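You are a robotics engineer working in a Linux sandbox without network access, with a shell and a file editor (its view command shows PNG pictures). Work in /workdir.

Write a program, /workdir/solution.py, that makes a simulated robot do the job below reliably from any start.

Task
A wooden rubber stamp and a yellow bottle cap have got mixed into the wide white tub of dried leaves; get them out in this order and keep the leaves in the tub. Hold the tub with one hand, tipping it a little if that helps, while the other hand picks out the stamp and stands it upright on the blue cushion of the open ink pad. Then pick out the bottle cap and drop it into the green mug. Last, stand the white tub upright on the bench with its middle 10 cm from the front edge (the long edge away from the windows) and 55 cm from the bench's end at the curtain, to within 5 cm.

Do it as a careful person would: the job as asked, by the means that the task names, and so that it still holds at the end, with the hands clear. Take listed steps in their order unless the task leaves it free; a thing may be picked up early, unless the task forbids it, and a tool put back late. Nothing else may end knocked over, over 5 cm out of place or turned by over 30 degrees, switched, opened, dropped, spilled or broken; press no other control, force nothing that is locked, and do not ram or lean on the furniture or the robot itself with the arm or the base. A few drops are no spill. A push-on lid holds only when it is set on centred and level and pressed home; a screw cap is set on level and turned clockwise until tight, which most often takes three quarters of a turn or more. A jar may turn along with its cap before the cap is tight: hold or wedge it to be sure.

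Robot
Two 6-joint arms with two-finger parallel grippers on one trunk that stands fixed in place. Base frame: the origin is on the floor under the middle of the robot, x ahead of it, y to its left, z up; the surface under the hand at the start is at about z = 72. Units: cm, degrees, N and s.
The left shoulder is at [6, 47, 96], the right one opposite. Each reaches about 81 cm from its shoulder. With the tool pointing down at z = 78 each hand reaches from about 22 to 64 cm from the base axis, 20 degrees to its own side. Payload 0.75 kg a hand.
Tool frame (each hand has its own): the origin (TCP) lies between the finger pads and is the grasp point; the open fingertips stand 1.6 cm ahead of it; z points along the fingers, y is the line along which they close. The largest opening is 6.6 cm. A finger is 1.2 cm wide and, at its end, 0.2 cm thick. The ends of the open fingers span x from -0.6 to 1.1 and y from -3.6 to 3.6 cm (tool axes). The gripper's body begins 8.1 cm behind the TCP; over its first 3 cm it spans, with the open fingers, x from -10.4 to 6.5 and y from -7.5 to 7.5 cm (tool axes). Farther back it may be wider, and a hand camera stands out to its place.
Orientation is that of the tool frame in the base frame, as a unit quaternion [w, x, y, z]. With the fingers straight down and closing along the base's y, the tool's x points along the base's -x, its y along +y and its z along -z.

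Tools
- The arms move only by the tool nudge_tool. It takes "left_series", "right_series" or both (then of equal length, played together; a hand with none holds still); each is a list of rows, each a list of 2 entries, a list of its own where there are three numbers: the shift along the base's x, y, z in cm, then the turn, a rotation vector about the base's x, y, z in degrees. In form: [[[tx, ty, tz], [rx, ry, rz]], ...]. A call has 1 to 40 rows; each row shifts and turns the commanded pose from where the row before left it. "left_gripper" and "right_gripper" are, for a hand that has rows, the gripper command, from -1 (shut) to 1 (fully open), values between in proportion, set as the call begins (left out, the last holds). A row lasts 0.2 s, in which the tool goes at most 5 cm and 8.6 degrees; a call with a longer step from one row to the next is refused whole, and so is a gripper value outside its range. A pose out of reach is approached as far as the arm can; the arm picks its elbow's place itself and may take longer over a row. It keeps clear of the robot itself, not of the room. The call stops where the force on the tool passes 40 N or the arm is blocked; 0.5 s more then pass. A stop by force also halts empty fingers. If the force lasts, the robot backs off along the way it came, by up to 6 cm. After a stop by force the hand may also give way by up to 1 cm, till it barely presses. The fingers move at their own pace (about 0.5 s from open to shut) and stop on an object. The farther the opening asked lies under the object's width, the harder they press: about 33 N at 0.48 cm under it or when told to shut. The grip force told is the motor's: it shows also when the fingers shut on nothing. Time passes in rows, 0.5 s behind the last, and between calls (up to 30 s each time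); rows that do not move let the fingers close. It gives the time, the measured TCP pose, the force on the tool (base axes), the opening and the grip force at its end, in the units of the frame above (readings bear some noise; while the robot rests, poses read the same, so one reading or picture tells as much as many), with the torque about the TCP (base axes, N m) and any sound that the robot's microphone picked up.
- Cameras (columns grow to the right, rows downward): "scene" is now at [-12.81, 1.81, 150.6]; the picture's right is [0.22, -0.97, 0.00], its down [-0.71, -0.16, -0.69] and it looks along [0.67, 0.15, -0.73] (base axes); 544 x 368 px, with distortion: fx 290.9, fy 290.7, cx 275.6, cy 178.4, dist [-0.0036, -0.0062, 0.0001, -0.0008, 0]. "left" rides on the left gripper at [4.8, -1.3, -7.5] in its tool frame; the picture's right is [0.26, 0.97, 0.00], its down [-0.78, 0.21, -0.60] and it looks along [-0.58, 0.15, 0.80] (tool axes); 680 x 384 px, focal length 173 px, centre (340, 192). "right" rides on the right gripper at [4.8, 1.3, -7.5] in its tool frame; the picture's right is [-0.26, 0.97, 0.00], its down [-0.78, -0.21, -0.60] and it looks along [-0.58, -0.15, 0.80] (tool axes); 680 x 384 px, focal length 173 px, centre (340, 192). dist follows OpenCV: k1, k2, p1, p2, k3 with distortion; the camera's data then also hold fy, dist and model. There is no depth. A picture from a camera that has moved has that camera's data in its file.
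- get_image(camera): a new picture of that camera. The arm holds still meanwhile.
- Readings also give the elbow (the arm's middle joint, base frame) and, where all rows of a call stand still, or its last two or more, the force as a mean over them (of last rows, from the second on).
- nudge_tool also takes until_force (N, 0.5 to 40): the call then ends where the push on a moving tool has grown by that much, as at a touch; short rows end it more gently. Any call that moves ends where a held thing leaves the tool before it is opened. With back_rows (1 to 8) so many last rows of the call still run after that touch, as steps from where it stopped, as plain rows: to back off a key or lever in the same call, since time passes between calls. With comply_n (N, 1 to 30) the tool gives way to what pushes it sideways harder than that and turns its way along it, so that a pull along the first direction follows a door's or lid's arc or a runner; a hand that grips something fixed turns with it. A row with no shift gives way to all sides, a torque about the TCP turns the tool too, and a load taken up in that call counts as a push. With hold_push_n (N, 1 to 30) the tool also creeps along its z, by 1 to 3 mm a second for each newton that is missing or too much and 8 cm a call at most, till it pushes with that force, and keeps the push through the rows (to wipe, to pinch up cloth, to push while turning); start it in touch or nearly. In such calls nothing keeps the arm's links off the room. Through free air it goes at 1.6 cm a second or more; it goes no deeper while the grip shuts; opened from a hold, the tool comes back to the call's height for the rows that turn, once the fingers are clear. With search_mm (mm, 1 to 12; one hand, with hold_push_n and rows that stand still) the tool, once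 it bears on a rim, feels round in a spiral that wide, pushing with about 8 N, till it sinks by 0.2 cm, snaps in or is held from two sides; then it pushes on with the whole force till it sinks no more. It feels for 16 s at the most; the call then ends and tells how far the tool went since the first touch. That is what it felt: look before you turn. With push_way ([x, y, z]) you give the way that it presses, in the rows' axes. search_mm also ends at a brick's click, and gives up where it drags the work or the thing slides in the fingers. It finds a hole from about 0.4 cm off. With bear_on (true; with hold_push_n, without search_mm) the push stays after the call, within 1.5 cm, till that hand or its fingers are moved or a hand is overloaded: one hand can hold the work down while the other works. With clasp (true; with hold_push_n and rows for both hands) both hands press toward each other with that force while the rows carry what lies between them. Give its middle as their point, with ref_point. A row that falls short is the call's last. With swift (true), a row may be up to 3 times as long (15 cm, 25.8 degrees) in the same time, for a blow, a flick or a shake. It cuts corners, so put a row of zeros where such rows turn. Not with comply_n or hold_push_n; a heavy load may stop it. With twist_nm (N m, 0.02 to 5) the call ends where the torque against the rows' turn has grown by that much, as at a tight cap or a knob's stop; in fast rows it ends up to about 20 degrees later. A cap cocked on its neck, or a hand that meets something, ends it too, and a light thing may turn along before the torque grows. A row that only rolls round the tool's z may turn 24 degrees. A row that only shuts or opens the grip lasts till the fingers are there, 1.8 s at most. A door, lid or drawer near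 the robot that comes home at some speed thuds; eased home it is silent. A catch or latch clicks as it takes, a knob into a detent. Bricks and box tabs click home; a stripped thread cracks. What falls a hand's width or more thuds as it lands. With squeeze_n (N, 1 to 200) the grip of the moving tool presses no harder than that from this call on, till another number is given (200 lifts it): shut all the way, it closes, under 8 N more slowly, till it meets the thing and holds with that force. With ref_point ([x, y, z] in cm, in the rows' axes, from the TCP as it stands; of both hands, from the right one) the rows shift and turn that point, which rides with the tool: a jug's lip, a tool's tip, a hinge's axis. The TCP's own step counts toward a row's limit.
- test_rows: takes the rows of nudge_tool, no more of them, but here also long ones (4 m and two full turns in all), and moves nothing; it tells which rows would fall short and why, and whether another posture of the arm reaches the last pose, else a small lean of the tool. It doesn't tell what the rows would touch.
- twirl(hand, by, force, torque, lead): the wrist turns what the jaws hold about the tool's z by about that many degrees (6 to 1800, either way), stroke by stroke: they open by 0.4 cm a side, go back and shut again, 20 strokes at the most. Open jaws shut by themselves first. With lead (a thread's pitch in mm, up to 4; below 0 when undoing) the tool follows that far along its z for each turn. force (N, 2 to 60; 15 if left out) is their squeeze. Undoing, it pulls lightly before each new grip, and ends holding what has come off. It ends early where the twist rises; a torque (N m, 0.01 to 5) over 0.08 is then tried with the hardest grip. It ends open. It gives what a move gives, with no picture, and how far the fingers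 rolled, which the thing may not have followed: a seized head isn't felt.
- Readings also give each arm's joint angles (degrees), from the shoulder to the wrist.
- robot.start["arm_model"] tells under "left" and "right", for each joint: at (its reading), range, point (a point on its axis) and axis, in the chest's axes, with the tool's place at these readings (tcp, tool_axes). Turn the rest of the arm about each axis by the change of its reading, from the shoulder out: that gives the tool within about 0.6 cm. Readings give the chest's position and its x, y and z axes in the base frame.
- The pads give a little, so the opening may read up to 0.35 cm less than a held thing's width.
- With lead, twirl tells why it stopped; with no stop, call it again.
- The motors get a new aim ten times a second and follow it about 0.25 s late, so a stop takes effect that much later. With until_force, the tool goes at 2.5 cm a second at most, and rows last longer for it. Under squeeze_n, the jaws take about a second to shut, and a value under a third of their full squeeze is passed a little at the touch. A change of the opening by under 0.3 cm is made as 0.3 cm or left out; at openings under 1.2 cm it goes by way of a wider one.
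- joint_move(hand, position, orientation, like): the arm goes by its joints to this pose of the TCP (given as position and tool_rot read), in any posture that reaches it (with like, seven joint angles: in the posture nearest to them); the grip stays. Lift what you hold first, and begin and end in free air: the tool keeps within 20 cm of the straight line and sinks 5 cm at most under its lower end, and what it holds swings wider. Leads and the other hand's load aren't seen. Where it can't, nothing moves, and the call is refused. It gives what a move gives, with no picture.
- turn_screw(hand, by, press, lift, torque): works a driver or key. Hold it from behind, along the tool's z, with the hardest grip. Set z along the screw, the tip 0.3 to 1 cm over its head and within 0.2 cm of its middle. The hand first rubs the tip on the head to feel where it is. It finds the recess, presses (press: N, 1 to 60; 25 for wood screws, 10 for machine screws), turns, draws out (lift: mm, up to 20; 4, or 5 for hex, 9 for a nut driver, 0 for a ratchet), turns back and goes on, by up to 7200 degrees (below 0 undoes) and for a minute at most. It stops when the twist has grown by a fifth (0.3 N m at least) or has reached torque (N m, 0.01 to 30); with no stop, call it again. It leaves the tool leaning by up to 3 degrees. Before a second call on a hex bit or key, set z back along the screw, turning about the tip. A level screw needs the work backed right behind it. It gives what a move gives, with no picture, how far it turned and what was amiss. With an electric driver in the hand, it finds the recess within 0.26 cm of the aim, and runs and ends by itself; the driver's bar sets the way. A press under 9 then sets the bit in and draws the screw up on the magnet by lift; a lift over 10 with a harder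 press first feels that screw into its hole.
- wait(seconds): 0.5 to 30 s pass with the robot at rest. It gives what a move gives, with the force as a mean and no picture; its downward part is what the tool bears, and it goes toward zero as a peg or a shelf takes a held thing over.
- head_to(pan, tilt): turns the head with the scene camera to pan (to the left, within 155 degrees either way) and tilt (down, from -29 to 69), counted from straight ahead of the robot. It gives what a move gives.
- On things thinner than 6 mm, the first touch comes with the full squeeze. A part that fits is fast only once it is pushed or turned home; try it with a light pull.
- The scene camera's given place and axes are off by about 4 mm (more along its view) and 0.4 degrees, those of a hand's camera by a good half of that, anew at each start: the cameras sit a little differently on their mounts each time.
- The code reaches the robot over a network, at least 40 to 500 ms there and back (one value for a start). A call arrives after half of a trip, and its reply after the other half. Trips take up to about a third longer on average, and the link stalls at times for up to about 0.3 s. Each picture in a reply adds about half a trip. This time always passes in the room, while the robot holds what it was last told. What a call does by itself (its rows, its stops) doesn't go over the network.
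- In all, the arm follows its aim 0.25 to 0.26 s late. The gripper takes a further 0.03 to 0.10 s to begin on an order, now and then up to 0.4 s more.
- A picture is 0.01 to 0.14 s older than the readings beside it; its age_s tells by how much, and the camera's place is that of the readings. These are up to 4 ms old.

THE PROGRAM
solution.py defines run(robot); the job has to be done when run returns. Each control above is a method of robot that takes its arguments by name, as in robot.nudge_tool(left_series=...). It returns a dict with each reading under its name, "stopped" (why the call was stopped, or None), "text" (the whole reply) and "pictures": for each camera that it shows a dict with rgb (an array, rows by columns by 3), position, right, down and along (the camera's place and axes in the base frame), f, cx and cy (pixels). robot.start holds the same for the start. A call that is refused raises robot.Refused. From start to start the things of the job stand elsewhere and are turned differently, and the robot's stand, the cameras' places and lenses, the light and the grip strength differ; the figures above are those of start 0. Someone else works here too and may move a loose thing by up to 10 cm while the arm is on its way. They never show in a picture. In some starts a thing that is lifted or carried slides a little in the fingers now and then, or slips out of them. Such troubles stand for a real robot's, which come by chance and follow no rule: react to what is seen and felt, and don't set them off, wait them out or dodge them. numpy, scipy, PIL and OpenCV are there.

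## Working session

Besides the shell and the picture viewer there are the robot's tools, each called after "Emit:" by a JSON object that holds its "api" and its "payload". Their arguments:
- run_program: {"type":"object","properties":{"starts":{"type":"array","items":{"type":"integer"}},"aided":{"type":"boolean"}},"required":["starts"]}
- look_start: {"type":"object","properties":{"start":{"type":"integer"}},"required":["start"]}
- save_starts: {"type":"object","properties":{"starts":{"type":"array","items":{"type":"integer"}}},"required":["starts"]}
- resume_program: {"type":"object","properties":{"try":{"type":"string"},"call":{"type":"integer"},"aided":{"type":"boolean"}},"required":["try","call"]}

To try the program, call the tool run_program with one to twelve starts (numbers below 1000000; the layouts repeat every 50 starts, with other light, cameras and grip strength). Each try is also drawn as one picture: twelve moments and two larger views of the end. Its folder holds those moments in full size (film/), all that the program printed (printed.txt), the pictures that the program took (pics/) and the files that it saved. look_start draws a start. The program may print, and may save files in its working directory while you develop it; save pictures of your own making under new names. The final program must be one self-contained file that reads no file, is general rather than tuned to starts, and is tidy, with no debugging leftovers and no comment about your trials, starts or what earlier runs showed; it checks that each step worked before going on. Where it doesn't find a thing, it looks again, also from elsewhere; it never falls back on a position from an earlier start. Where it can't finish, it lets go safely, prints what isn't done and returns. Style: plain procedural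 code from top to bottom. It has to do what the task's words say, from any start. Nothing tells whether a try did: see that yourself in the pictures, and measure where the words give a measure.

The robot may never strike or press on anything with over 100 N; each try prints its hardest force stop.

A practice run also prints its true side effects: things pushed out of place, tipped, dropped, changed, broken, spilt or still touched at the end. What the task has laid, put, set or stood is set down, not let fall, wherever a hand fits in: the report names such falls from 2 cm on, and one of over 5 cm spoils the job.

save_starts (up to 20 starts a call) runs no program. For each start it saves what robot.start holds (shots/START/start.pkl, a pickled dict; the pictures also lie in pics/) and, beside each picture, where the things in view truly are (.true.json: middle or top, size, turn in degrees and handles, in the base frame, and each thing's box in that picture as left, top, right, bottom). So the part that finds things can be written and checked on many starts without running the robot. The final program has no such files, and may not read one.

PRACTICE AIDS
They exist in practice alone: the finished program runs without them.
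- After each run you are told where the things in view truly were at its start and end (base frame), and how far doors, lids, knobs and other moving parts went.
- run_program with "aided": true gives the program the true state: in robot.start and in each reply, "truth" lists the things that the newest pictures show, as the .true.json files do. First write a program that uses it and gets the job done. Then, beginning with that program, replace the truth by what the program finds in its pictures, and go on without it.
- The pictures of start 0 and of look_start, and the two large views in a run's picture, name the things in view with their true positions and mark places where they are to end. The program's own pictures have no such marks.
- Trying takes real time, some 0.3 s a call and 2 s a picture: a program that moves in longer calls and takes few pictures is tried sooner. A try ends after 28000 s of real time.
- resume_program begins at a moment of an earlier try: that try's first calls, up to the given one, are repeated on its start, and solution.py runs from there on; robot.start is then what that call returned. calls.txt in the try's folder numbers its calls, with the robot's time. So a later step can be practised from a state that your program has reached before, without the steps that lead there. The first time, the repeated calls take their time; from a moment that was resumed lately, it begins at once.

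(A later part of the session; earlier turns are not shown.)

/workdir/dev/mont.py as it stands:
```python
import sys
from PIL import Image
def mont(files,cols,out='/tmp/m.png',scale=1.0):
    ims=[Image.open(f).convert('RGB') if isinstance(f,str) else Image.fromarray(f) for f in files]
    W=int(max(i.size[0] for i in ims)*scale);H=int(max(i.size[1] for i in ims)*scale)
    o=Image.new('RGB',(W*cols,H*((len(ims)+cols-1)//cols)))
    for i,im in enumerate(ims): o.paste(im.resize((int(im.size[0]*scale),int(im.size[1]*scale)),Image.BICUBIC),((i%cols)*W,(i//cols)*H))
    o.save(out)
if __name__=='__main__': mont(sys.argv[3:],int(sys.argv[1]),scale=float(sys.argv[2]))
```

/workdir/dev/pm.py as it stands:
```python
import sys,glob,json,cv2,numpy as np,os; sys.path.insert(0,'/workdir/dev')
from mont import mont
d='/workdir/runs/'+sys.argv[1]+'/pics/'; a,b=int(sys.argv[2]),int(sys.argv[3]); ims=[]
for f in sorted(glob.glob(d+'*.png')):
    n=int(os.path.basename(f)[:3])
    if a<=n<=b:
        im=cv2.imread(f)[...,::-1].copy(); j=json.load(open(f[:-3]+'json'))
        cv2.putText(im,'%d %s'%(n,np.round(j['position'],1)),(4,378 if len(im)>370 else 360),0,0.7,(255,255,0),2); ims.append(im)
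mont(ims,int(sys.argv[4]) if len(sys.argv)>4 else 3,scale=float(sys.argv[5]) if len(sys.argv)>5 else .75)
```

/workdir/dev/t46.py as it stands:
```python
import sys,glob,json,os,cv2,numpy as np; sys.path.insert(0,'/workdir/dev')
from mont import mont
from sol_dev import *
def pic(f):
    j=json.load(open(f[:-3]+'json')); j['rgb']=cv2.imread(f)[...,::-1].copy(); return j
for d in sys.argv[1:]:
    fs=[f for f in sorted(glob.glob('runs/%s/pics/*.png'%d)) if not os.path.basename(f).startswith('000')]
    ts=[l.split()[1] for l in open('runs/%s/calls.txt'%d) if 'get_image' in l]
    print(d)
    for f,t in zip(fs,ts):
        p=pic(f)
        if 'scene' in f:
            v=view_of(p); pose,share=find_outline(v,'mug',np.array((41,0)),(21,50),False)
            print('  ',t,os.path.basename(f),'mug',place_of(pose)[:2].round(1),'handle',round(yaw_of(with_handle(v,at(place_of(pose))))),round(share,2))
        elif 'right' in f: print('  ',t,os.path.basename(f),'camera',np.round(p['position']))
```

Emit:
{"api": "run_program", "payload": {"starts": [400,401,404,409,412,416,420,424,429,433,437,444], "aided": false}}

```text
start 400: the program ran to its end; ended at 378 s after 204 calls; force stops 0; side effects: none; picture: runs/053_start400/film.png
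truly, at the start (base frame, cm): leaf tub middle [49.6, 1.1, 74.8], turned -90.0 degrees; rubber stamp middle [50.6, 1.3, 76.3], turned -89.0 degrees; pad top [42.1, 23.4, 73.4], turned -171.0 degrees; lid middle [47.3, 1.0, 73.0], turned -90.0 degrees; mug middle [44.0, -31.7, 76.7], turned -92.0 degrees; packing bench top [63.5, -11.0, 72.0], turned -90.0 degrees; ink pad middle [42.6, 19.8, 72.8], turned -171.0 degrees
truly, at the end (base frame, cm): leaf tub middle [37.8, -1.0, 74.8], turned 179.0 degrees; rubber stamp middle [42.4, 23.2, 77.3], turned -163.0 degrees; pad top [42.1, 23.4, 73.4], turned -171.0 degrees; mug middle [44.0, -31.7, 76.7], turned -92.0 degrees; packing bench top [63.5, -11.0, 72.0], turned -90.0 degrees; ink pad middle [42.6, 19.8, 72.8], turned -171.0 degrees
truly, parts that move: crimping iron jaw turns from 16 (shut) to 0 (open) degrees: 16 at the start, 16 to 16 on the way, 16 at the end; scale lid turns from 0 (shut) to 180 (open) degrees: 180 at the start, 180 to 180 on the way, 180 at the end; scale power key slides from 0 (shut) to 2 (open) mm: -0 at the start, -0 to -0 on the way, -0 at the end; scale tare key slides from 0 (shut) to 2 (open) mm: -0 at the start, -0 to -0 on the way, -0 at the end; crimping iron switch slides from 0 (shut) to 7 (open) mm: 7 at the start, 7 to 7 on the way, 7 at the end
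Done: the stamp is on the cushion, the cap in the mug and the tub at its place.

start 401: the program ran to its end; ended at 315 s after 175 calls; force stops 0; side effects: none; picture: runs/053_start401/film.png
truly, at the start (base frame, cm): leaf tub middle [44.6, -3.9, 74.8], turned -90.0 degrees; rubber stamp middle [45.6, -3.7, 76.3], turned -89.0 degrees; pad top [39.5, 16.0, 73.4], turned -143.0 degrees; lid middle [42.3, -4.0, 73.0], turned -90.0 degrees; mug middle [43.7, -34.4, 76.7], turned -76.0 degrees; packing bench top [58.5, -16.0, 72.0], turned -90.0 degrees; ink pad middle [41.7, 13.1, 72.8], turned -143.0 degrees; leaf sack middle [72.7, -30.7, 90.8], turned -90.0 degrees; crimping iron jaw middle [60.1, 0.7, 73.5], turned to 16.0 degrees (shut 16.0, open 0.0)
truly, at the end (base frame, cm): leaf tub middle [32.3, -6.2, 74.8], turned -179.0 degrees; rubber stamp middle [39.7, 15.6, 77.3], turned -142.0 degrees; pad top [39.5, 16.0, 73.4], turned -143.0 degrees; mug middle [43.7, -34.4, 76.7], turned -76.0 degrees; packing bench top [58.5, -16.0, 72.0], turned -90.0 degrees; ink pad middle [41.7, 13.1, 72.8], turned -143.0 degrees; dried leaf middle [64.5, 39.8, 72.4], turned 15.0 degrees; crimping iron cord middle [65.3, -44.0, 72.9]; leaf sack middle [72.7, -30.7, 90.8], turned -90.0 degrees; unsealed tea bag middle [59.9, 16.3, 72.5], its own corners [[62.1, 20.3, 72.6], [56.7, 19.6, 72.6], [57.7, 12.7, 72.5], [63.1, 13.4, 72.5]], 100% lying open
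truly, parts that move: crimping iron jaw turns from 16 (shut) to 0 (open) degrees: 16 at the start, 16 to 16 on the way, 16 at the end; scale lid turns from 0 (shut) to 180 (open) degrees: 180 at the start, 180 to 180 on the way, 180 at the end; scale power key slides from 0 (shut) to 2 (open) mm: -0 at the start, -0 to -0 on the way, -0 at the end; scale tare key slides from 0 (shut) to 2 (open) mm: -0 at the start, -0 to -0 on the way, -0 at the end; crimping iron switch slides from 0 (shut) to 7 (open) mm: 7 at the start, 7 to 7 on the way, 7 at the end
Done: the stamp is on the cushion, the cap in the mug and the tub at its place.

start 404: the program ran to its end; ended at 347 s after 179 calls; force stops 0; side effects: none; picture: runs/053_start404/film.png
truly, at the start (base frame, cm): leaf tub middle [39.6, 1.1, 74.8], turned -90.0 degrees; rubber stamp middle [40.6, 1.3, 76.3], turned -89.0 degrees; pad top [33.1, 16.2, 73.4], turned -92.0 degrees; lid middle [37.3, 1.0, 73.0], turned -90.0 degrees; mug middle [40.5, -19.9, 76.7], turned -137.0 degrees; packing bench top [53.5, -11.0, 72.0], turned -90.0 degrees; ink pad middle [36.7, 16.1, 72.8], turned -92.0 degrees; unsealed tea bag middle [54.9, 21.3, 72.5], its own corners [[57.1, 25.3, 72.6], [51.7, 24.6, 72.6], [52.7, 17.6, 72.5], [58.1, 18.4, 72.5]], 100% lying open; crimping iron jaw middle [55.1, 5.7, 73.5], turned to 16.0 degrees (shut 16.0, open 0.0); leaf sack middle [67.7, -25.7, 90.8], turned -90.0 degrees; mini crimping iron middle [58.2, 3.8, 73.5], turned 93.0 degrees; scale lid middle [65.8, -2.7, 73.9], turned to 180.0 degrees (shut 0.0, open 180.0)
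truly, at the end (base frame, cm): leaf tub middle [28.6, 1.5, 74.8], turned 165.0 degrees; rubber stamp middle [33.3, 16.0, 77.3], turned -90.0 degrees; pad top [33.1, 16.2, 73.4], turned -92.0 degrees; mug middle [31.8, -17.8, 76.7], turned -141.0 degrees; packing bench top [53.5, -11.0, 72.0], turned -90.0 degrees; ink pad middle [36.7, 16.1, 72.8], turned -92.0 degrees; dried leaf middle [59.5, 44.8, 72.4], turned 15.0 degrees; crimping iron cord middle [60.2, -39.0, 72.9]; unsealed tea bag middle [54.9, 21.3, 72.5], its own corners [[57.1, 25.3, 72.6], [51.7, 24.6, 72.6], [52.7, 17.6, 72.5], [58.1, 18.4, 72.5]], 100% lying open; leaf sack middle [67.7, -25.7, 90.8], turned -90.0 degrees; dried leaf middle [67.1, 45.4, 72.4], turned -28.0 degrees
truly, parts that move: crimping iron jaw turns from 16 (shut) to 0 (open) degrees: 16 at the start, 16 to 16 on the way, 16 at the end; scale lid turns from 0 (shut) to 180 (open) degrees: 180 at the start, 180 to 180 on the way, 180 at the end; scale power key slides from 0 (shut) to 2 (open) mm: -0 at the start, -0 to -0 on the way, -0 at the end; scale tare key slides from 0 (shut) to 2 (open) mm: -0 at the start, -0 to -0 on the way, -0 at the end; crimping iron switch slides from 0 (shut) to 7 (open) mm: 7 at the start, 7 to 7 on the way, 7 at the end
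Done: the stamp is on the cushion, the cap in the mug and the tub at its place.

start 409: the program ran to its end; ended at 463 s after 206 calls; force stops 0; side effects: none; picture: runs/053_start409/film.png
truly, at the start (base frame, cm): leaf tub middle [44.6, -3.9, 74.8], turned -90.0 degrees; rubber stamp middle [45.6, -3.7, 76.3], turned -89.0 degrees; pad top [33.1, 21.3, 73.4], turned -167.0 degrees; lid middle [42.3, -4.0, 73.0], turned -90.0 degrees; mug middle [47.7, -20.4, 76.7], turned 34.0 degrees; packing bench top [58.5, -16.0, 72.0], turned -90.0 degrees; ink pad middle [33.9, 17.8, 72.8], turned -167.0 degrees; unsealed tea bag middle [59.9, 16.3, 72.5], its own corners [[62.1, 20.3, 72.6], [56.7, 19.6, 72.6], [57.7, 12.6, 72.5], [63.1, 13.4, 72.5]], 100% lying open; crimping iron jaw middle [60.1, 0.7, 73.5], turned to 16.0 degrees (shut 16.0, open 0.0); mini crimping iron middle [63.2, -1.2, 73.5], turned 93.0 degrees
truly, at the end (base frame, cm): leaf tub middle [32.4, -5.4, 74.8], turned 163.0 degrees; rubber stamp middle [32.9, 21.3, 77.3], turned -162.0 degrees; pad top [33.1, 21.3, 73.4], turned -167.0 degrees; mug middle [41.6, -13.8, 76.7], turned 36.0 degrees; packing bench top [58.5, -16.0, 72.0], turned -90.0 degrees; ink pad middle [33.9, 17.8, 72.8], turned -167.0 degrees; crimping iron cord middle [65.2, -44.0, 72.9]; leaf sack middle [72.7, -30.7, 90.8], turned -90.0 degrees
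truly, parts that move: crimping iron jaw turns from 16 (shut) to 0 (open) degrees: 16 at the start, 16 to 16 on the way, 16 at the end; scale lid turns from 0 (shut) to 180 (open) degrees: 180 at the start, 180 to 180 on the way, 180 at the end; scale power key slides from 0 (shut) to 2 (open) mm: -0 at the start, -0 to -0 on the way, -0 at the end; scale tare key slides from 0 (shut) to 2 (open) mm: -0 at the start, -0 to -0 on the way, -0 at the end; crimping iron switch slides from 0 (shut) to 7 (open) mm: 7 at the start, 7 to 7 on the way, 7 at the end
Done: the stamp is on the cushion, the cap in the mug and the tub at its place.

start 412: the program ran to its end; ended at 336 s after 175 calls; force stops 0; side effects: none; picture: runs/053_start412/film.png
truly, at the start (base frame, cm): leaf tub middle [44.6, 1.1, 74.8], turned -90.0 degrees; rubber stamp middle [45.6, 1.3, 76.3], turned -89.0 degrees; pad top [34.7, 22.1, 73.4], turned 34.0 degrees; lid middle [42.3, 1.0, 73.0], turned -90.0 degrees; mug middle [49.3, -14.6, 76.7], turned -31.0 degrees; packing bench top [58.5, -11.0, 72.0], turned -90.0 degrees; ink pad middle [32.7, 25.1, 72.8], turned 34.0 degrees; unsealed tea bag middle [59.9, 21.3, 72.5], its own corners [[62.1, 25.3, 72.6], [56.7, 24.6, 72.6], [57.7, 17.7, 72.5], [63.1, 18.4, 72.5]], 100% lying open; crimping iron jaw middle [60.1, 5.7, 73.5], turned to 16.0 degrees (shut 16.0, open 0.0)
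truly, at the end (base frame, cm): leaf tub middle [33.0, 0.2, 74.8], turned -162.0 degrees; rubber stamp middle [34.9, 21.7, 77.3], turned -146.0 degrees; pad top [34.8, 22.1, 73.4], turned 34.0 degrees; mug middle [49.3, -14.6, 76.7], turned -31.0 degrees; packing bench top [58.5, -11.0, 72.0], turned -90.0 degrees; ink pad middle [32.7, 25.1, 72.8], turned 34.0 degrees; crimping iron cord middle [65.3, -39.0, 72.9]; unsealed tea bag middle [59.9, 21.3, 72.5], its own corners [[62.1, 25.3, 72.6], [56.7, 24.6, 72.6], [57.7, 17.7, 72.5], [63.1, 18.4, 72.5]], 100% lying open; leaf sack middle [72.7, -25.7, 90.8], turned -90.0 degrees
truly, parts that move: crimping iron jaw turns from 16 (shut) to 0 (open) degrees: 16 at the start, 16 to 16 on the way, 16 at the end; scale lid turns from 0 (shut) to 180 (open) degrees: 180 at the start, 180 to 180 on the way, 180 at the end; crimping iron switch slides from 0 (shut) to 7 (open) mm: 7 at the start, 7 to 7 on the way, 7 at the end; scale power key slides from 0 (shut) to 2 (open) mm: -0 at the start, -0 to -0 on the way, -0 at the end; scale tare key slides from 0 (shut) to 2 (open) mm: -0 at the start, -0 to -0 on the way, -0 at the end
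Done: the stamp is on the cushion, the cap in the mug and the tub at its place.

start 416: the program ran to its end; ended at 394 s after 204 calls; force stops 0; side effects: none; picture: runs/053_start416/film.png
truly, at the start (base frame, cm): leaf tub middle [44.6, -3.9, 74.8], turned -90.0 degrees; rubber stamp middle [45.6, -3.7, 76.3], turned -89.0 degrees; pad top [38.6, 19.5, 73.4], turned 139.0 degrees; lid middle [42.3, -4.0, 73.0], turned -90.0 degrees; mug middle [41.3, -21.5, 76.7], turned 65.0 degrees; packing bench top [58.5, -16.0, 72.0], turned -90.0 degrees; ink pad middle [36.2, 16.8, 72.8], turned 139.0 degrees; crimping iron jaw middle [60.1, 0.7, 73.5], turned to 16.0 degrees (shut 16.0, open 0.0); unsealed tea bag middle [59.9, 16.3, 72.5], its own corners [[62.1, 20.3, 72.6], [56.7, 19.6, 72.6], [57.7, 12.6, 72.5], [63.1, 13.4, 72.5]], 100% lying open; mini crimping iron middle [63.2, -1.2, 73.5], turned 93.0 degrees
truly, at the end (base frame, cm): leaf tub middle [32.8, -6.4, 74.8], turned -177.0 degrees; rubber stamp middle [39.2, 18.8, 77.3], turned -45.0 degrees; pad top [38.6, 19.5, 73.4], turned 139.0 degrees; mug middle [46.4, -20.5, 76.7], turned 64.0 degrees; packing bench top [58.5, -16.0, 72.0], turned -90.0 degrees; ink pad middle [36.2, 16.8, 72.8], turned 139.0 degrees; crimping iron cord middle [65.2, -44.0, 72.9]; leaf sack middle [72.7, -30.7, 90.8], turned -90.0 degrees; unsealed tea bag middle [59.9, 16.3, 72.5], its own corners [[62.1, 20.3, 72.6], [56.7, 19.6, 72.6], [57.7, 12.6, 72.5], [63.1, 13.4, 72.5]], 100% lying open
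truly, parts that move: crimping iron jaw turns from 16 (shut) to 0 (open) degrees: 16 at the start, 16 to 16 on the way, 16 at the end; scale lid turns from 0 (shut) to 180 (open) degrees: 180 at the start, 180 to 180 on the way, 180 at the end; scale power key slides from 0 (shut) to 2 (open) mm: -0 at the start, -0 to -0 on the way, -0 at the end; scale tare key slides from 0 (shut) to 2 (open) mm: -0 at the start, -0 to -0 on the way, -0 at the end; crimping iron switch slides from 0 (shut) to 7 (open) mm: 7 at the start, 7 to 7 on the way, 7 at the end
Done: the stamp is on the cushion, the cap in the mug and the tub at its place.

start 420: the program ran to its end; ended at 464 s after 218 calls; force stops 0; side effects: none; picture: runs/053_start420/film.png
truly, at the start (base frame, cm): leaf tub middle [44.6, 6.1, 74.8], turned -90.0 degrees; rubber stamp middle [45.6, 6.3, 76.3], turned -89.0 degrees; pad top [47.4, 36.8, 73.4], turned 8.0 degrees; lid middle [42.3, 6.0, 73.0], turned -90.0 degrees; mug middle [35.0, -13.7, 76.7], turned 139.0 degrees; packing bench top [58.5, -6.0, 72.0], turned -90.0 degrees; ink pad middle [46.9, 40.4, 72.8], turned 8.0 degrees; unsealed tea bag middle [59.9, 26.3, 72.5], its own corners [[62.1, 30.3, 72.6], [56.7, 29.6, 72.6], [57.7, 22.7, 72.5], [63.1, 23.4, 72.5]], 100% lying open; crimping iron jaw middle [60.1, 10.7, 73.5], turned to 16.0 degrees (shut 16.0, open 0.0); leaf sack middle [72.7, -20.7, 90.8], turned -90.0 degrees; mini crimping iron middle [63.2, 8.8, 73.5], turned 93.0 degrees
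truly, at the end (base frame, cm): leaf tub middle [33.0, 5.3, 74.8], turned 113.0 degrees; rubber stamp middle [47.4, 36.7, 77.3], turned -171.0 degrees; pad top [47.4, 36.8, 73.4], turned 8.0 degrees; mug middle [35.0, -13.7, 76.7], turned 139.0 degrees; packing bench top [58.5, -6.0, 72.0], turned -90.0 degrees; ink pad middle [46.9, 40.4, 72.8], turned 8.0 degrees; unsealed tea bag middle [59.9, 26.3, 72.5], its own corners [[62.1, 30.3, 72.6], [56.7, 29.6, 72.6], [57.7, 22.7, 72.5], [63.1, 23.4, 72.5]], 100% lying open; crimping iron cord middle [65.3, -34.0, 72.9]; dried leaf middle [64.5, 49.8, 72.4], turned 15.0 degrees
truly, parts that move: crimping iron jaw turns from 16 (shut) to 0 (open) degrees: 16 at the start, 16 to 16 on the way, 16 at the end; scale lid turns from 0 (shut) to 180 (open) degrees: 180 at the start, 180 to 180 on the way, 180 at the end; scale power key slides from 0 (shut) to 2 (open) mm: -0 at the start, -0 to -0 on the way, -0 at the end; scale tare key slides from 0 (shut) to 2 (open) mm: -0 at the start, -0 to -0 on the way, -0 at the end; crimping iron switch slides from 0 (shut) to 7 (open) mm: 7 at the start, 7 to 7 on the way, 7 at the end
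Done: the stamp is on the cushion, the cap in the mug and the tub at its place.

start 424: the program ran to its end; ended at 324 s after 173 calls; force stops 0; side effects: none; picture: runs/053_start424/film.png
truly, at the start (base frame, cm): leaf tub middle [44.6, 1.1, 74.8], turned -90.0 degrees; rubber stamp middle [45.6, 1.3, 76.3], turned -89.0 degrees; pad top [38.2, 20.4, 73.4], turned 64.0 degrees; lid middle [42.3, 1.0, 73.0], turned -90.0 degrees; mug middle [42.6, -24.0, 76.7], turned 120.0 degrees; packing bench top [58.5, -11.0, 72.0], turned -90.0 degrees; ink pad middle [34.9, 22.0, 72.8], turned 64.0 degrees; crimping iron jaw middle [60.1, 5.7, 73.5], turned to 16.0 degrees (shut 16.0, open 0.0); unsealed tea bag middle [59.9, 21.3, 72.5], its own corners [[62.1, 25.3, 72.6], [56.7, 24.6, 72.6], [57.7, 17.7, 72.5], [63.1, 18.4, 72.5]], 100% lying open; mini crimping iron middle [63.2, 3.8, 73.5], turned 93.0 degrees
truly, at the end (base frame, cm): leaf tub middle [33.0, -1.3, 74.8], turned 169.0 degrees; rubber stamp middle [38.6, 20.0, 77.3], turned -116.0 degrees; pad top [38.2, 20.4, 73.4], turned 64.0 degrees; mug middle [42.6, -24.0, 76.7], turned 120.0 degrees; packing bench top [58.5, -11.0, 72.0], turned -90.0 degrees; ink pad middle [34.9, 22.0, 72.8], turned 64.0 degrees; crimping iron cord middle [65.3, -39.0, 72.9]; unsealed tea bag middle [59.9, 21.3, 72.5], its own corners [[62.1, 25.3, 72.6], [56.7, 24.6, 72.6], [57.7, 17.7, 72.5], [63.1, 18.4, 72.5]], 100% lying open; leaf sack middle [72.7, -25.7, 90.8], turned -90.0 degrees
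truly, parts that move: crimping iron jaw turns from 16 (shut) to 0 (open) degrees: 16 at the start, 16 to 16 on the way, 16 at the end; scale lid turns from 0 (shut) to 180 (open) degrees: 180 at the start, 180 to 180 on the way, 180 at the end; scale power key slides from 0 (shut) to 2 (open) mm: -0 at the start, -0 to -0 on the way, -0 at the end; scale tare key slides from 0 (shut) to 2 (open) mm: -0 at the start, -0 to -0 on the way, -0 at the end; crimping iron switch slides from 0 (shut) to 7 (open) mm: 7 at the start, 7 to 7 on the way, 7 at the end
Done: the stamp is on the cushion, the cap in the mug and the tub at its place.

start 429: the program ran to its end; ended at 314 s after 169 calls; force stops 0; side effects: none; picture: runs/053_start429/film.png
truly, at the start (base frame, cm): leaf tub middle [39.6, 6.1, 74.8], turned -90.0 degrees; rubber stamp middle [40.6, 6.3, 76.3], turned -89.0 degrees; pad top [28.6, 21.7, 73.4], turned -34.0 degrees; lid middle [37.3, 6.0, 73.0], turned -90.0 degrees; mug middle [41.9, -25.4, 76.7], turned -146.0 degrees; packing bench top [53.5, -6.0, 72.0], turned -90.0 degrees; ink pad middle [30.6, 24.7, 72.8], turned -34.0 degrees; crimping iron jaw middle [55.1, 10.7, 73.5], turned to 16.0 degrees (shut 16.0, open 0.0); leaf sack middle [67.7, -20.7, 90.8], turned -90.0 degrees; unsealed tea bag middle [54.9, 26.3, 72.5], its own corners [[57.1, 30.3, 72.6], [51.7, 29.6, 72.6], [52.7, 22.7, 72.5], [58.1, 23.4, 72.5]], 100% lying open; mini crimping iron middle [58.2, 8.8, 73.5], turned 93.0 degrees; scale lid middle [65.8, 2.3, 73.9], turned to 180.0 degrees (shut 0.0, open 180.0)
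truly, at the end (base frame, cm): leaf tub middle [28.6, 5.4, 74.8], turned -165.0 degrees; rubber stamp middle [28.4, 21.4, 77.3], turned -37.0 degrees; pad top [28.6, 21.7, 73.4], turned -34.0 degrees; mug middle [41.9, -25.4, 76.7], turned -146.0 degrees; packing bench top [53.5, -6.0, 72.0], turned -90.0 degrees; ink pad middle [30.6, 24.6, 72.8], turned -34.0 degrees; unsealed tea bag middle [54.9, 26.3, 72.5], its own corners [[57.1, 30.3, 72.6], [51.7, 29.6, 72.6], [52.7, 22.7, 72.5], [58.1, 23.4, 72.5]], 100% lying open; crimping iron cord middle [60.3, -34.0, 72.9]; dried leaf middle [59.5, 49.8, 72.4], turned 15.0 degrees; leaf sack middle [67.7, -20.7, 90.8], turned -90.0 degrees; crimping iron plug middle [60.0, -65.5, 76.4], turned -180.0 degrees; crimping iron jaw middle [55.1, 10.7, 73.5], turned to 16.0 degrees (shut 16.0, open 0.0); dried leaf middle [67.1, 50.5, 72.4], turned -28.0 degrees
truly, parts that move: crimping iron jaw turns from 16 (shut) to 0 (open) degrees: 16 at the start, 16 to 16 on the way, 16 at the end; scale lid turns from 0 (shut) to 180 (open) degrees: 180 at the start, 180 to 180 on the way, 180 at the end; scale power key slides from 0 (shut) to 2 (open) mm: -0 at the start, -0 to -0 on the way, -0 at the end; scale tare key slides from 0 (shut) to 2 (open) mm: -0 at the start, -0 to -0 on the way, -0 at the end; crimping iron switch slides from 0 (shut) to 7 (open) mm: 7 at the start, 7 to 7 on the way, 7 at the end
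Done: the stamp is on the cushion, the cap in the mug and the tub at its place.

start 433: the program ran to its end; ended at 389 s after 204 calls; force stops 0; side effects: none; picture: runs/053_start433/film.png
truly, at the start (base frame, cm): leaf tub middle [44.6, 6.1, 74.8], turned -90.0 degrees; rubber stamp middle [45.6, 6.3, 76.3], turned -89.0 degrees; pad top [32.6, 17.6, 73.4], turned 6.0 degrees; lid middle [42.3, 6.0, 73.0], turned -90.0 degrees; mug middle [41.1, -8.3, 76.7], turned 11.0 degrees; packing bench top [58.5, -6.0, 72.0], turned -90.0 degrees; ink pad middle [32.2, 21.2, 72.8], turned 6.0 degrees; unsealed tea bag middle [59.9, 26.3, 72.5], its own corners [[62.1, 30.3, 72.6], [56.7, 29.6, 72.6], [57.7, 22.6, 72.5], [63.1, 23.4, 72.5]], 100% lying open; crimping iron jaw middle [60.1, 10.7, 73.5], turned to 16.0 degrees (shut 16.0, open 0.0)
truly, at the end (base frame, cm): leaf tub middle [32.9, 4.5, 74.8], turned 107.0 degrees; rubber stamp middle [33.0, 17.6, 77.3], turned 15.0 degrees; pad top [32.6, 17.6, 73.4], turned 6.0 degrees; mug middle [37.9, -17.3, 76.7], turned 13.0 degrees; packing bench top [58.5, -6.0, 72.0], turned -90.0 degrees; ink pad middle [32.2, 21.2, 72.8], turned 6.0 degrees; unsealed tea bag middle [59.9, 26.3, 72.5], its own corners [[62.1, 30.3, 72.6], [56.7, 29.6, 72.6], [57.7, 22.6, 72.5], [63.1, 23.4, 72.5]], 100% lying open; crimping iron cord middle [65.2, -34.0, 72.9]; dried leaf middle [64.5, 49.8, 72.4], turned 15.0 degrees
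truly, parts that move: crimping iron jaw turns from 16 (shut) to 0 (open) degrees: 16 at the start, 16 to 16 on the way, 16 at the end; scale lid turns from 0 (shut) to 180 (open) degrees: 180 at the start, 180 to 180 on the way, 180 at the end; crimping iron switch slides from 0 (shut) to 7 (open) mm: 7 at the start, 7 to 7 on the way, 7 at the end; scale power key slides from 0 (shut) to 2 (open) mm: -0 at the start, -0 to -0 on the way, -0 at the end; scale tare key slides from 0 (shut) to 2 (open) mm: -0 at the start, -0 to -0 on the way, -0 at the end
Done: the stamp is on the cushion, the cap in the mug and the tub at its place.

start 437: the program ran to its end; ended at 379 s after 203 calls; force stops 0; side effects: none; picture: runs/053_start437/film.png
truly, at the start (base frame, cm): leaf tub middle [49.6, 1.1, 74.8], turned -90.0 degrees; rubber stamp middle [50.6, 1.3, 76.3], turned -89.0 degrees; pad top [43.4, 17.4, 73.4], turned 102.0 degrees; lid middle [47.3, 1.0, 73.0], turned -90.0 degrees; mug middle [44.4, -23.4, 76.7], turned 74.0 degrees; packing bench top [63.5, -11.0, 72.0], turned -90.0 degrees; ink pad middle [39.9, 16.7, 72.8], turned 102.0 degrees; crimping iron jaw middle [65.1, 5.7, 73.5], turned to 16.0 degrees (shut 16.0, open 0.0); unsealed tea bag middle [64.9, 21.3, 72.5], its own corners [[67.1, 25.3, 72.6], [61.7, 24.6, 72.6], [62.7, 17.7, 72.5], [68.1, 18.4, 72.5]], 100% lying open; mini crimping iron middle [68.2, 3.8, 73.5], turned 93.0 degrees
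truly, at the end (base frame, cm): leaf tub middle [38.0, -0.6, 74.8], turned -103.0 degrees; rubber stamp middle [43.9, 17.1, 77.3], turned -78.0 degrees; pad top [43.4, 17.5, 73.4], turned 102.0 degrees; mug middle [44.4, -23.4, 76.7], turned 74.0 degrees; packing bench top [63.5, -11.0, 72.0], turned -90.0 degrees; ink pad middle [39.9, 16.7, 72.8], turned 102.0 degrees
truly, parts that move: crimping iron jaw turns from 16 (shut) to 0 (open) degrees: 16 at the start, 16 to 16 on the way, 16 at the end; scale lid turns from 0 (shut) to 180 (open) degrees: 180 at the start, 180 to 180 on the way, 180 at the end; scale power key slides from 0 (shut) to 2 (open) mm: -0 at the start, -0 to -0 on the way, -0 at the end; scale tare key slides from 0 (shut) to 2 (open) mm: -0 at the start, -0 to -0 on the way, -0 at the end; crimping iron switch slides from 0 (shut) to 7 (open) mm: 7 at the start, 7 to 7 on the way, 7 at the end
Done: the stamp is on the cushion, the cap in the mug and the tub at its place.

start 444: the program ran to its end; ended at 384 s after 172 calls; force stops 0; side effects: none; picture: runs/053_start444/film.png
truly, at the start (base frame, cm): leaf tub middle [44.6, 1.1, 74.8], turned -90.0 degrees; rubber stamp middle [45.6, 1.3, 76.3], turned -89.0 degrees; pad top [45.1, 21.2, 73.4], turned 106.0 degrees; lid middle [42.3, 1.0, 73.0], turned -90.0 degrees; mug middle [49.9, -25.1, 76.7], turned -38.0 degrees; packing bench top [58.5, -11.0, 72.0], turned -90.0 degrees; ink pad middle [41.6, 20.2, 72.8], turned 106.0 degrees; unsealed tea bag middle [59.9, 21.3, 72.5], its own corners [[62.1, 25.3, 72.6], [56.7, 24.6, 72.6], [57.7, 17.6, 72.5], [63.1, 18.4, 72.5]], 100% lying open; crimping iron jaw middle [60.1, 5.7, 73.5], turned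 to 16.0 degrees (shut 16.0, open 0.0)
truly, at the end (base frame, cm): leaf tub middle [33.8, -0.4, 74.8], turned -174.0 degrees; rubber stamp middle [45.4, 21.5, 77.3], turned -75.0 degrees; pad top [45.1, 21.2, 73.4], turned 106.0 degrees; mug middle [49.9, -25.1, 76.7], turned -38.0 degrees; packing bench top [58.5, -11.0, 72.0], turned -90.0 degrees; ink pad middle [41.6, 20.2, 72.8], turned 106.0 degrees; unsealed tea bag middle [59.9, 21.3, 72.5], its own corners [[62.1, 25.3, 72.6], [56.7, 24.6, 72.6], [57.7, 17.6, 72.5], [63.1, 18.4, 72.5]], 100% lying open; crimping iron cord middle [65.2, -39.0, 72.9]
truly, parts that move: crimping iron jaw turns from 16 (shut) to 0 (open) degrees: 16 at the start, 16 to 16 on the way, 16 at the end; scale lid turns from 0 (shut) to 180 (open) degrees: 180 at the start, 180 to 180 on the way, 180 at the end; scale power key slides from 0 (shut) to 2 (open) mm: -0 at the start, -0 to -0 on the way, -0 at the end; scale tare key slides from 0 (shut) to 2 (open) mm: -0 at the start, -0 to -0 on the way, -0 at the end; crimping iron switch slides from 0 (shut) to 7 (open) mm: 7 at the start, 7 to 7 on the way, 7 at the end
Done: the stamp is on the cushion, the cap in the mug and the tub at its place.
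```

```bash
cd /workdir && python - <<'EOF'
s=open('dev/t45.py').read()
a=s.index('E={'); b=s.index('ims=[]')
s=s[:a]+'''E={400:((63.5,-11),(37.8,-1),(42.4,23.2,-163),(42.1,23.4,-171),(44,-31.7)),401:((58.5,-16),(32.3,-6.2),(39.7,15.6,-142),(39.5,16,-143),(43.7,-34.4)),
404:((53.5,-11),(28.6,1.5),(33.3,16,-90),(33.1,16.2,-92),(31.8,-17.8)),409:((58.5,-16),(32.4,-5.4),(32.9,21.3,-162),(33.1,21.3,-167),(41.6,-13.8)),
412:((58.5,-11),(33,.2),(34.9,21.7,-146),(34.8,22.1,34),(49.3,-14.6)),416:((58.5,-16),(32.8,-6.4),(39.2,18.8,-45),(38.6,19.5,139),(46.4,-20.5)),
420:((58.5,-6),(33,5.3),(47.4,36.7,-171),(47.4,36.8,8),(35,-13.7)),424:((58.5,-11),(33,-1.3),(38.6,20,-116),(38.2,20.4,64),(42.6,-24)),
429:((53.5,-6),(28.6,5.4),(28.4,21.4,-37),(28.6,21.7,-34),(41.9,-25.4)),433:((58.5,-6),(32.9,4.5),(33,17.6,15),(32.6,17.6,6),(37.9,-17.3)),
437:((63.5,-11),(38,-.6),(43.9,17.1,-78),(43.4,17.5,102),(44.4,-23.4)),444:((58.5,-11),(33.8,-.4),(45.4,21.5,-75),(45.1,21.2,106),(49.9,-25.1))}
'''+s[b:].replace('052_','053_').replace('-m)<5','-m)<7')
open('dev/t47.py','w').write(s)
EOF
python dev/t47.py; python dev/t46.py 053_start404 053_start409 053_start416 053_start433 | grep -v camera | awk '/^053/{print;last="";next}{k=substr($0,index($0,"mug"),18); gsub(/\.[0-9]?/,"",k); if(k!=last){print prev; print}; last=k; prev=$0}'; cmp solution.py runs/053_start444/solution.py && echo "solution.py is the file that ran"; grep -nE "open\(|imread|pickle|truth|#D|note\(|start [0-9]|trial" solution.py; python -m py_compile solution.py && echo compiles
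```

```text
400 tub off goal 1.0 stamp off middle 0.4 margin on cushion [1.3 0.9]
401 tub off goal 1.4 stamp off middle 0.4 margin on cushion [1.6 1.1]
404 tub off goal 1.6 stamp off middle 0.3 margin on cushion [1.5 1.3]
409 tub off goal 0.7 stamp off middle 0.2 margin on cushion [1.4 1.3]
412 tub off goal 0.2 stamp off middle 0.4 margin on cushion [1.6 1.2]
416 tub off goal 1.4 stamp off middle 0.9 margin on cushion [0.7 1.3]
420 tub off goal 0.3 stamp off middle 0.1 margin on cushion [1.7 1.4]
424 tub off goal 1.3 stamp off middle 0.6 margin on cushion [1.5 1.1]
429 tub off goal 0.7 stamp off middle 0.4 margin on cushion [1.6 1.1]
433 tub off goal 0.5 stamp off middle 0.4 margin on cushion [1.1 1.1]
437 tub off goal 0.6 stamp off middle 0.6 margin on cushion [1.2 1.2]
444 tub off goal 0.9 stamp off middle 0.4 margin on cushion [1.5 1.2]
053_start404

   8.2 005_scene.png mug [ 41.9 -17. ] handle -138 0.82
   205.7 121_scene.png mug [ 41.9 -17. ] handle -138 0.82
   262.4 155_scene.png mug [ 33.2 -15. ] handle -138 0.82
   296.3 177_scene.png mug [ 33.3 -15. ] handle -138 0.82
   336.5 205_scene.png mug [ 33.3 -15.1] handle -138 0.82
053_start409
   338.4 207_scene.png mug [ 33.3 -15.1] handle -138 0.82
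   9.4 005_scene.png mug [ 46.2 -21.3] handle 36 0.82
   297.1 156_scene.png mug [ 46.1 -21.2] handle 30 0.82
   364.6 190_scene.png mug [ 40.1 -14.7] handle 36 0.78
053_start416
   451.4 236_scene.png mug [ 40.1 -14.7] handle 36 0.81
   10.2 006_scene.png mug [ 39.7 -23.9] handle 66 0.82
   47.5 024_scene.png mug [ 39.7 -23.9] handle 66 0.82
   82.1 050_scene.png mug [ 44.7 -22.9] handle 66 0.81
053_start433
   384.1 231_scene.png mug [ 44.7 -22.9] handle 60 0.82
   8.1 005_scene.png mug [39.8 -8.9] handle 12 0.8
   231.6 145_scene.png mug [39.8 -8.9] handle 12 0.82
   246.0 153_scene.png mug [ 36.7 -18. ] handle 12 0.82
solution.py is the file that ran
compiles
```

View /tmp/m.png

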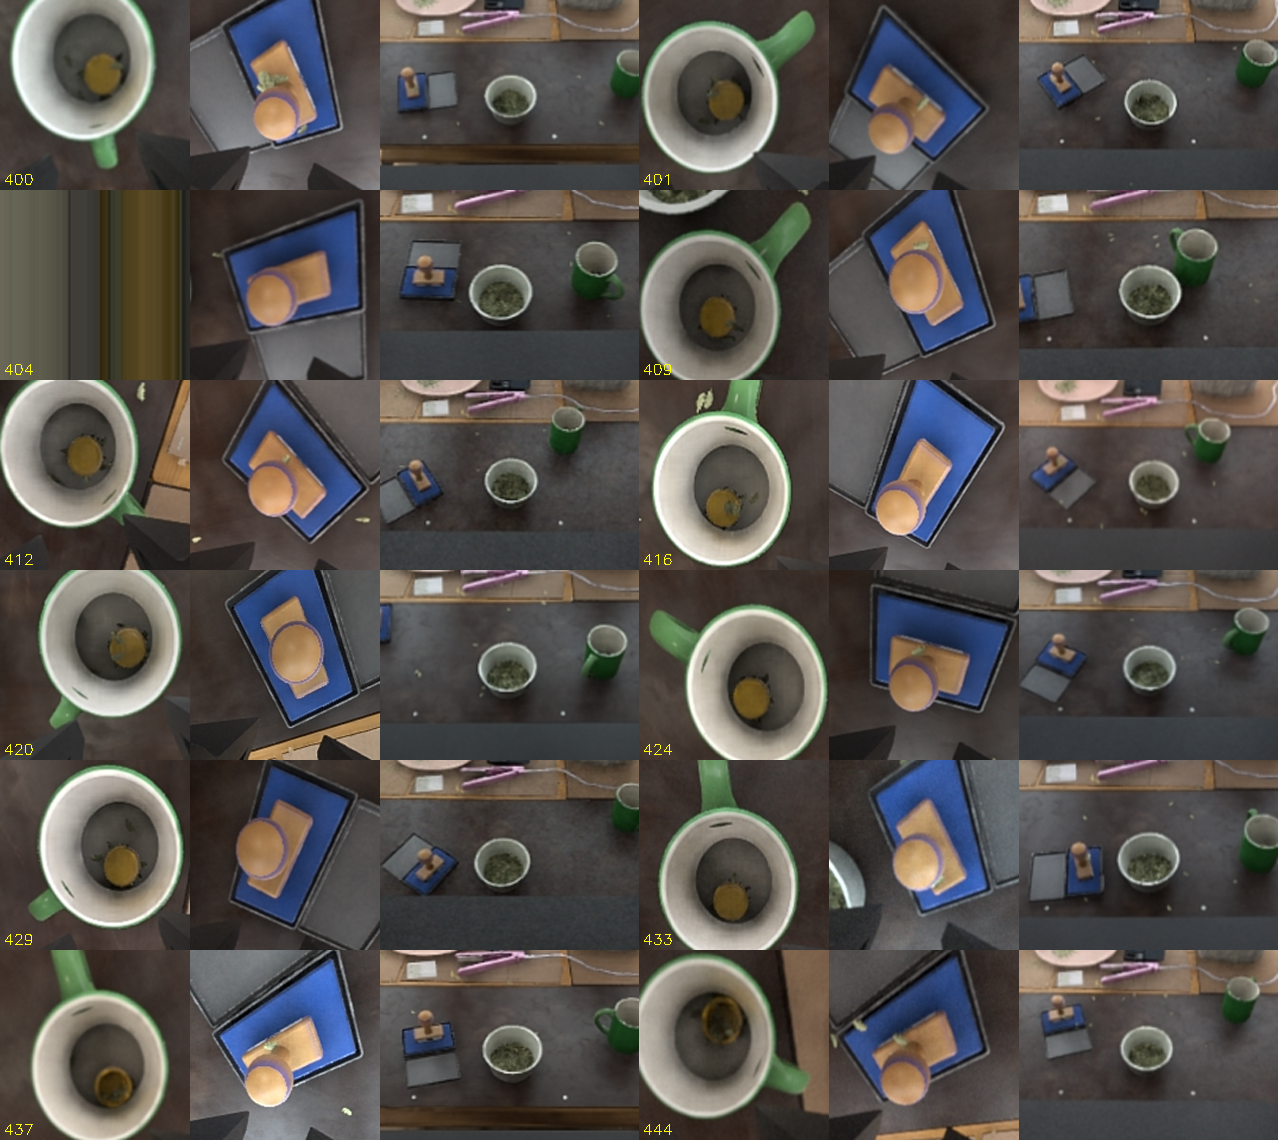

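```bash
cd /workdir && python dev/pm.py 053_start404 150 178 3 0.62
```

```text
(no output)
```

View /tmp/m.png

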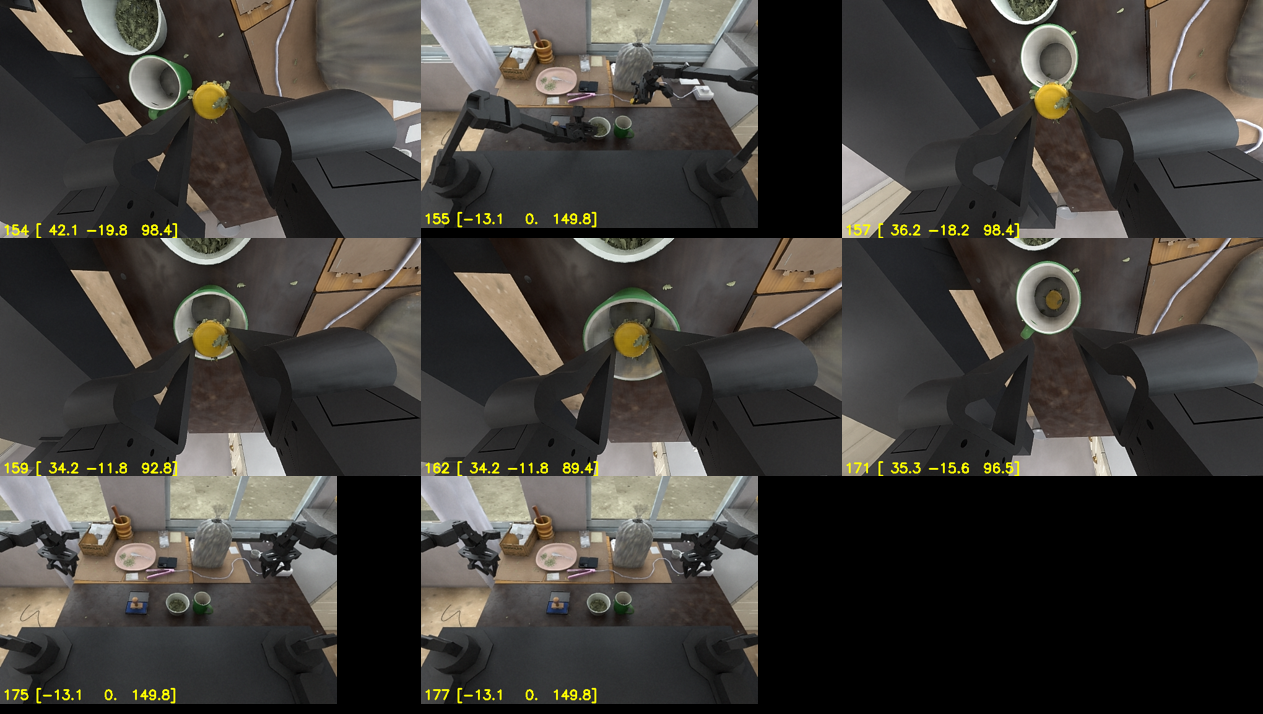

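```bash
cd /workdir && cmp solution.py dev/sol_v11.py && echo identical && python -c "import ast;ast.parse(open('solution.py').read());print('parses')" && wc -l solution.py && grep -nE "open\(|truth|pickle|imwrite|\.save\(" solution.py | head
```

```text
identical
parses
1592 solution.py
```

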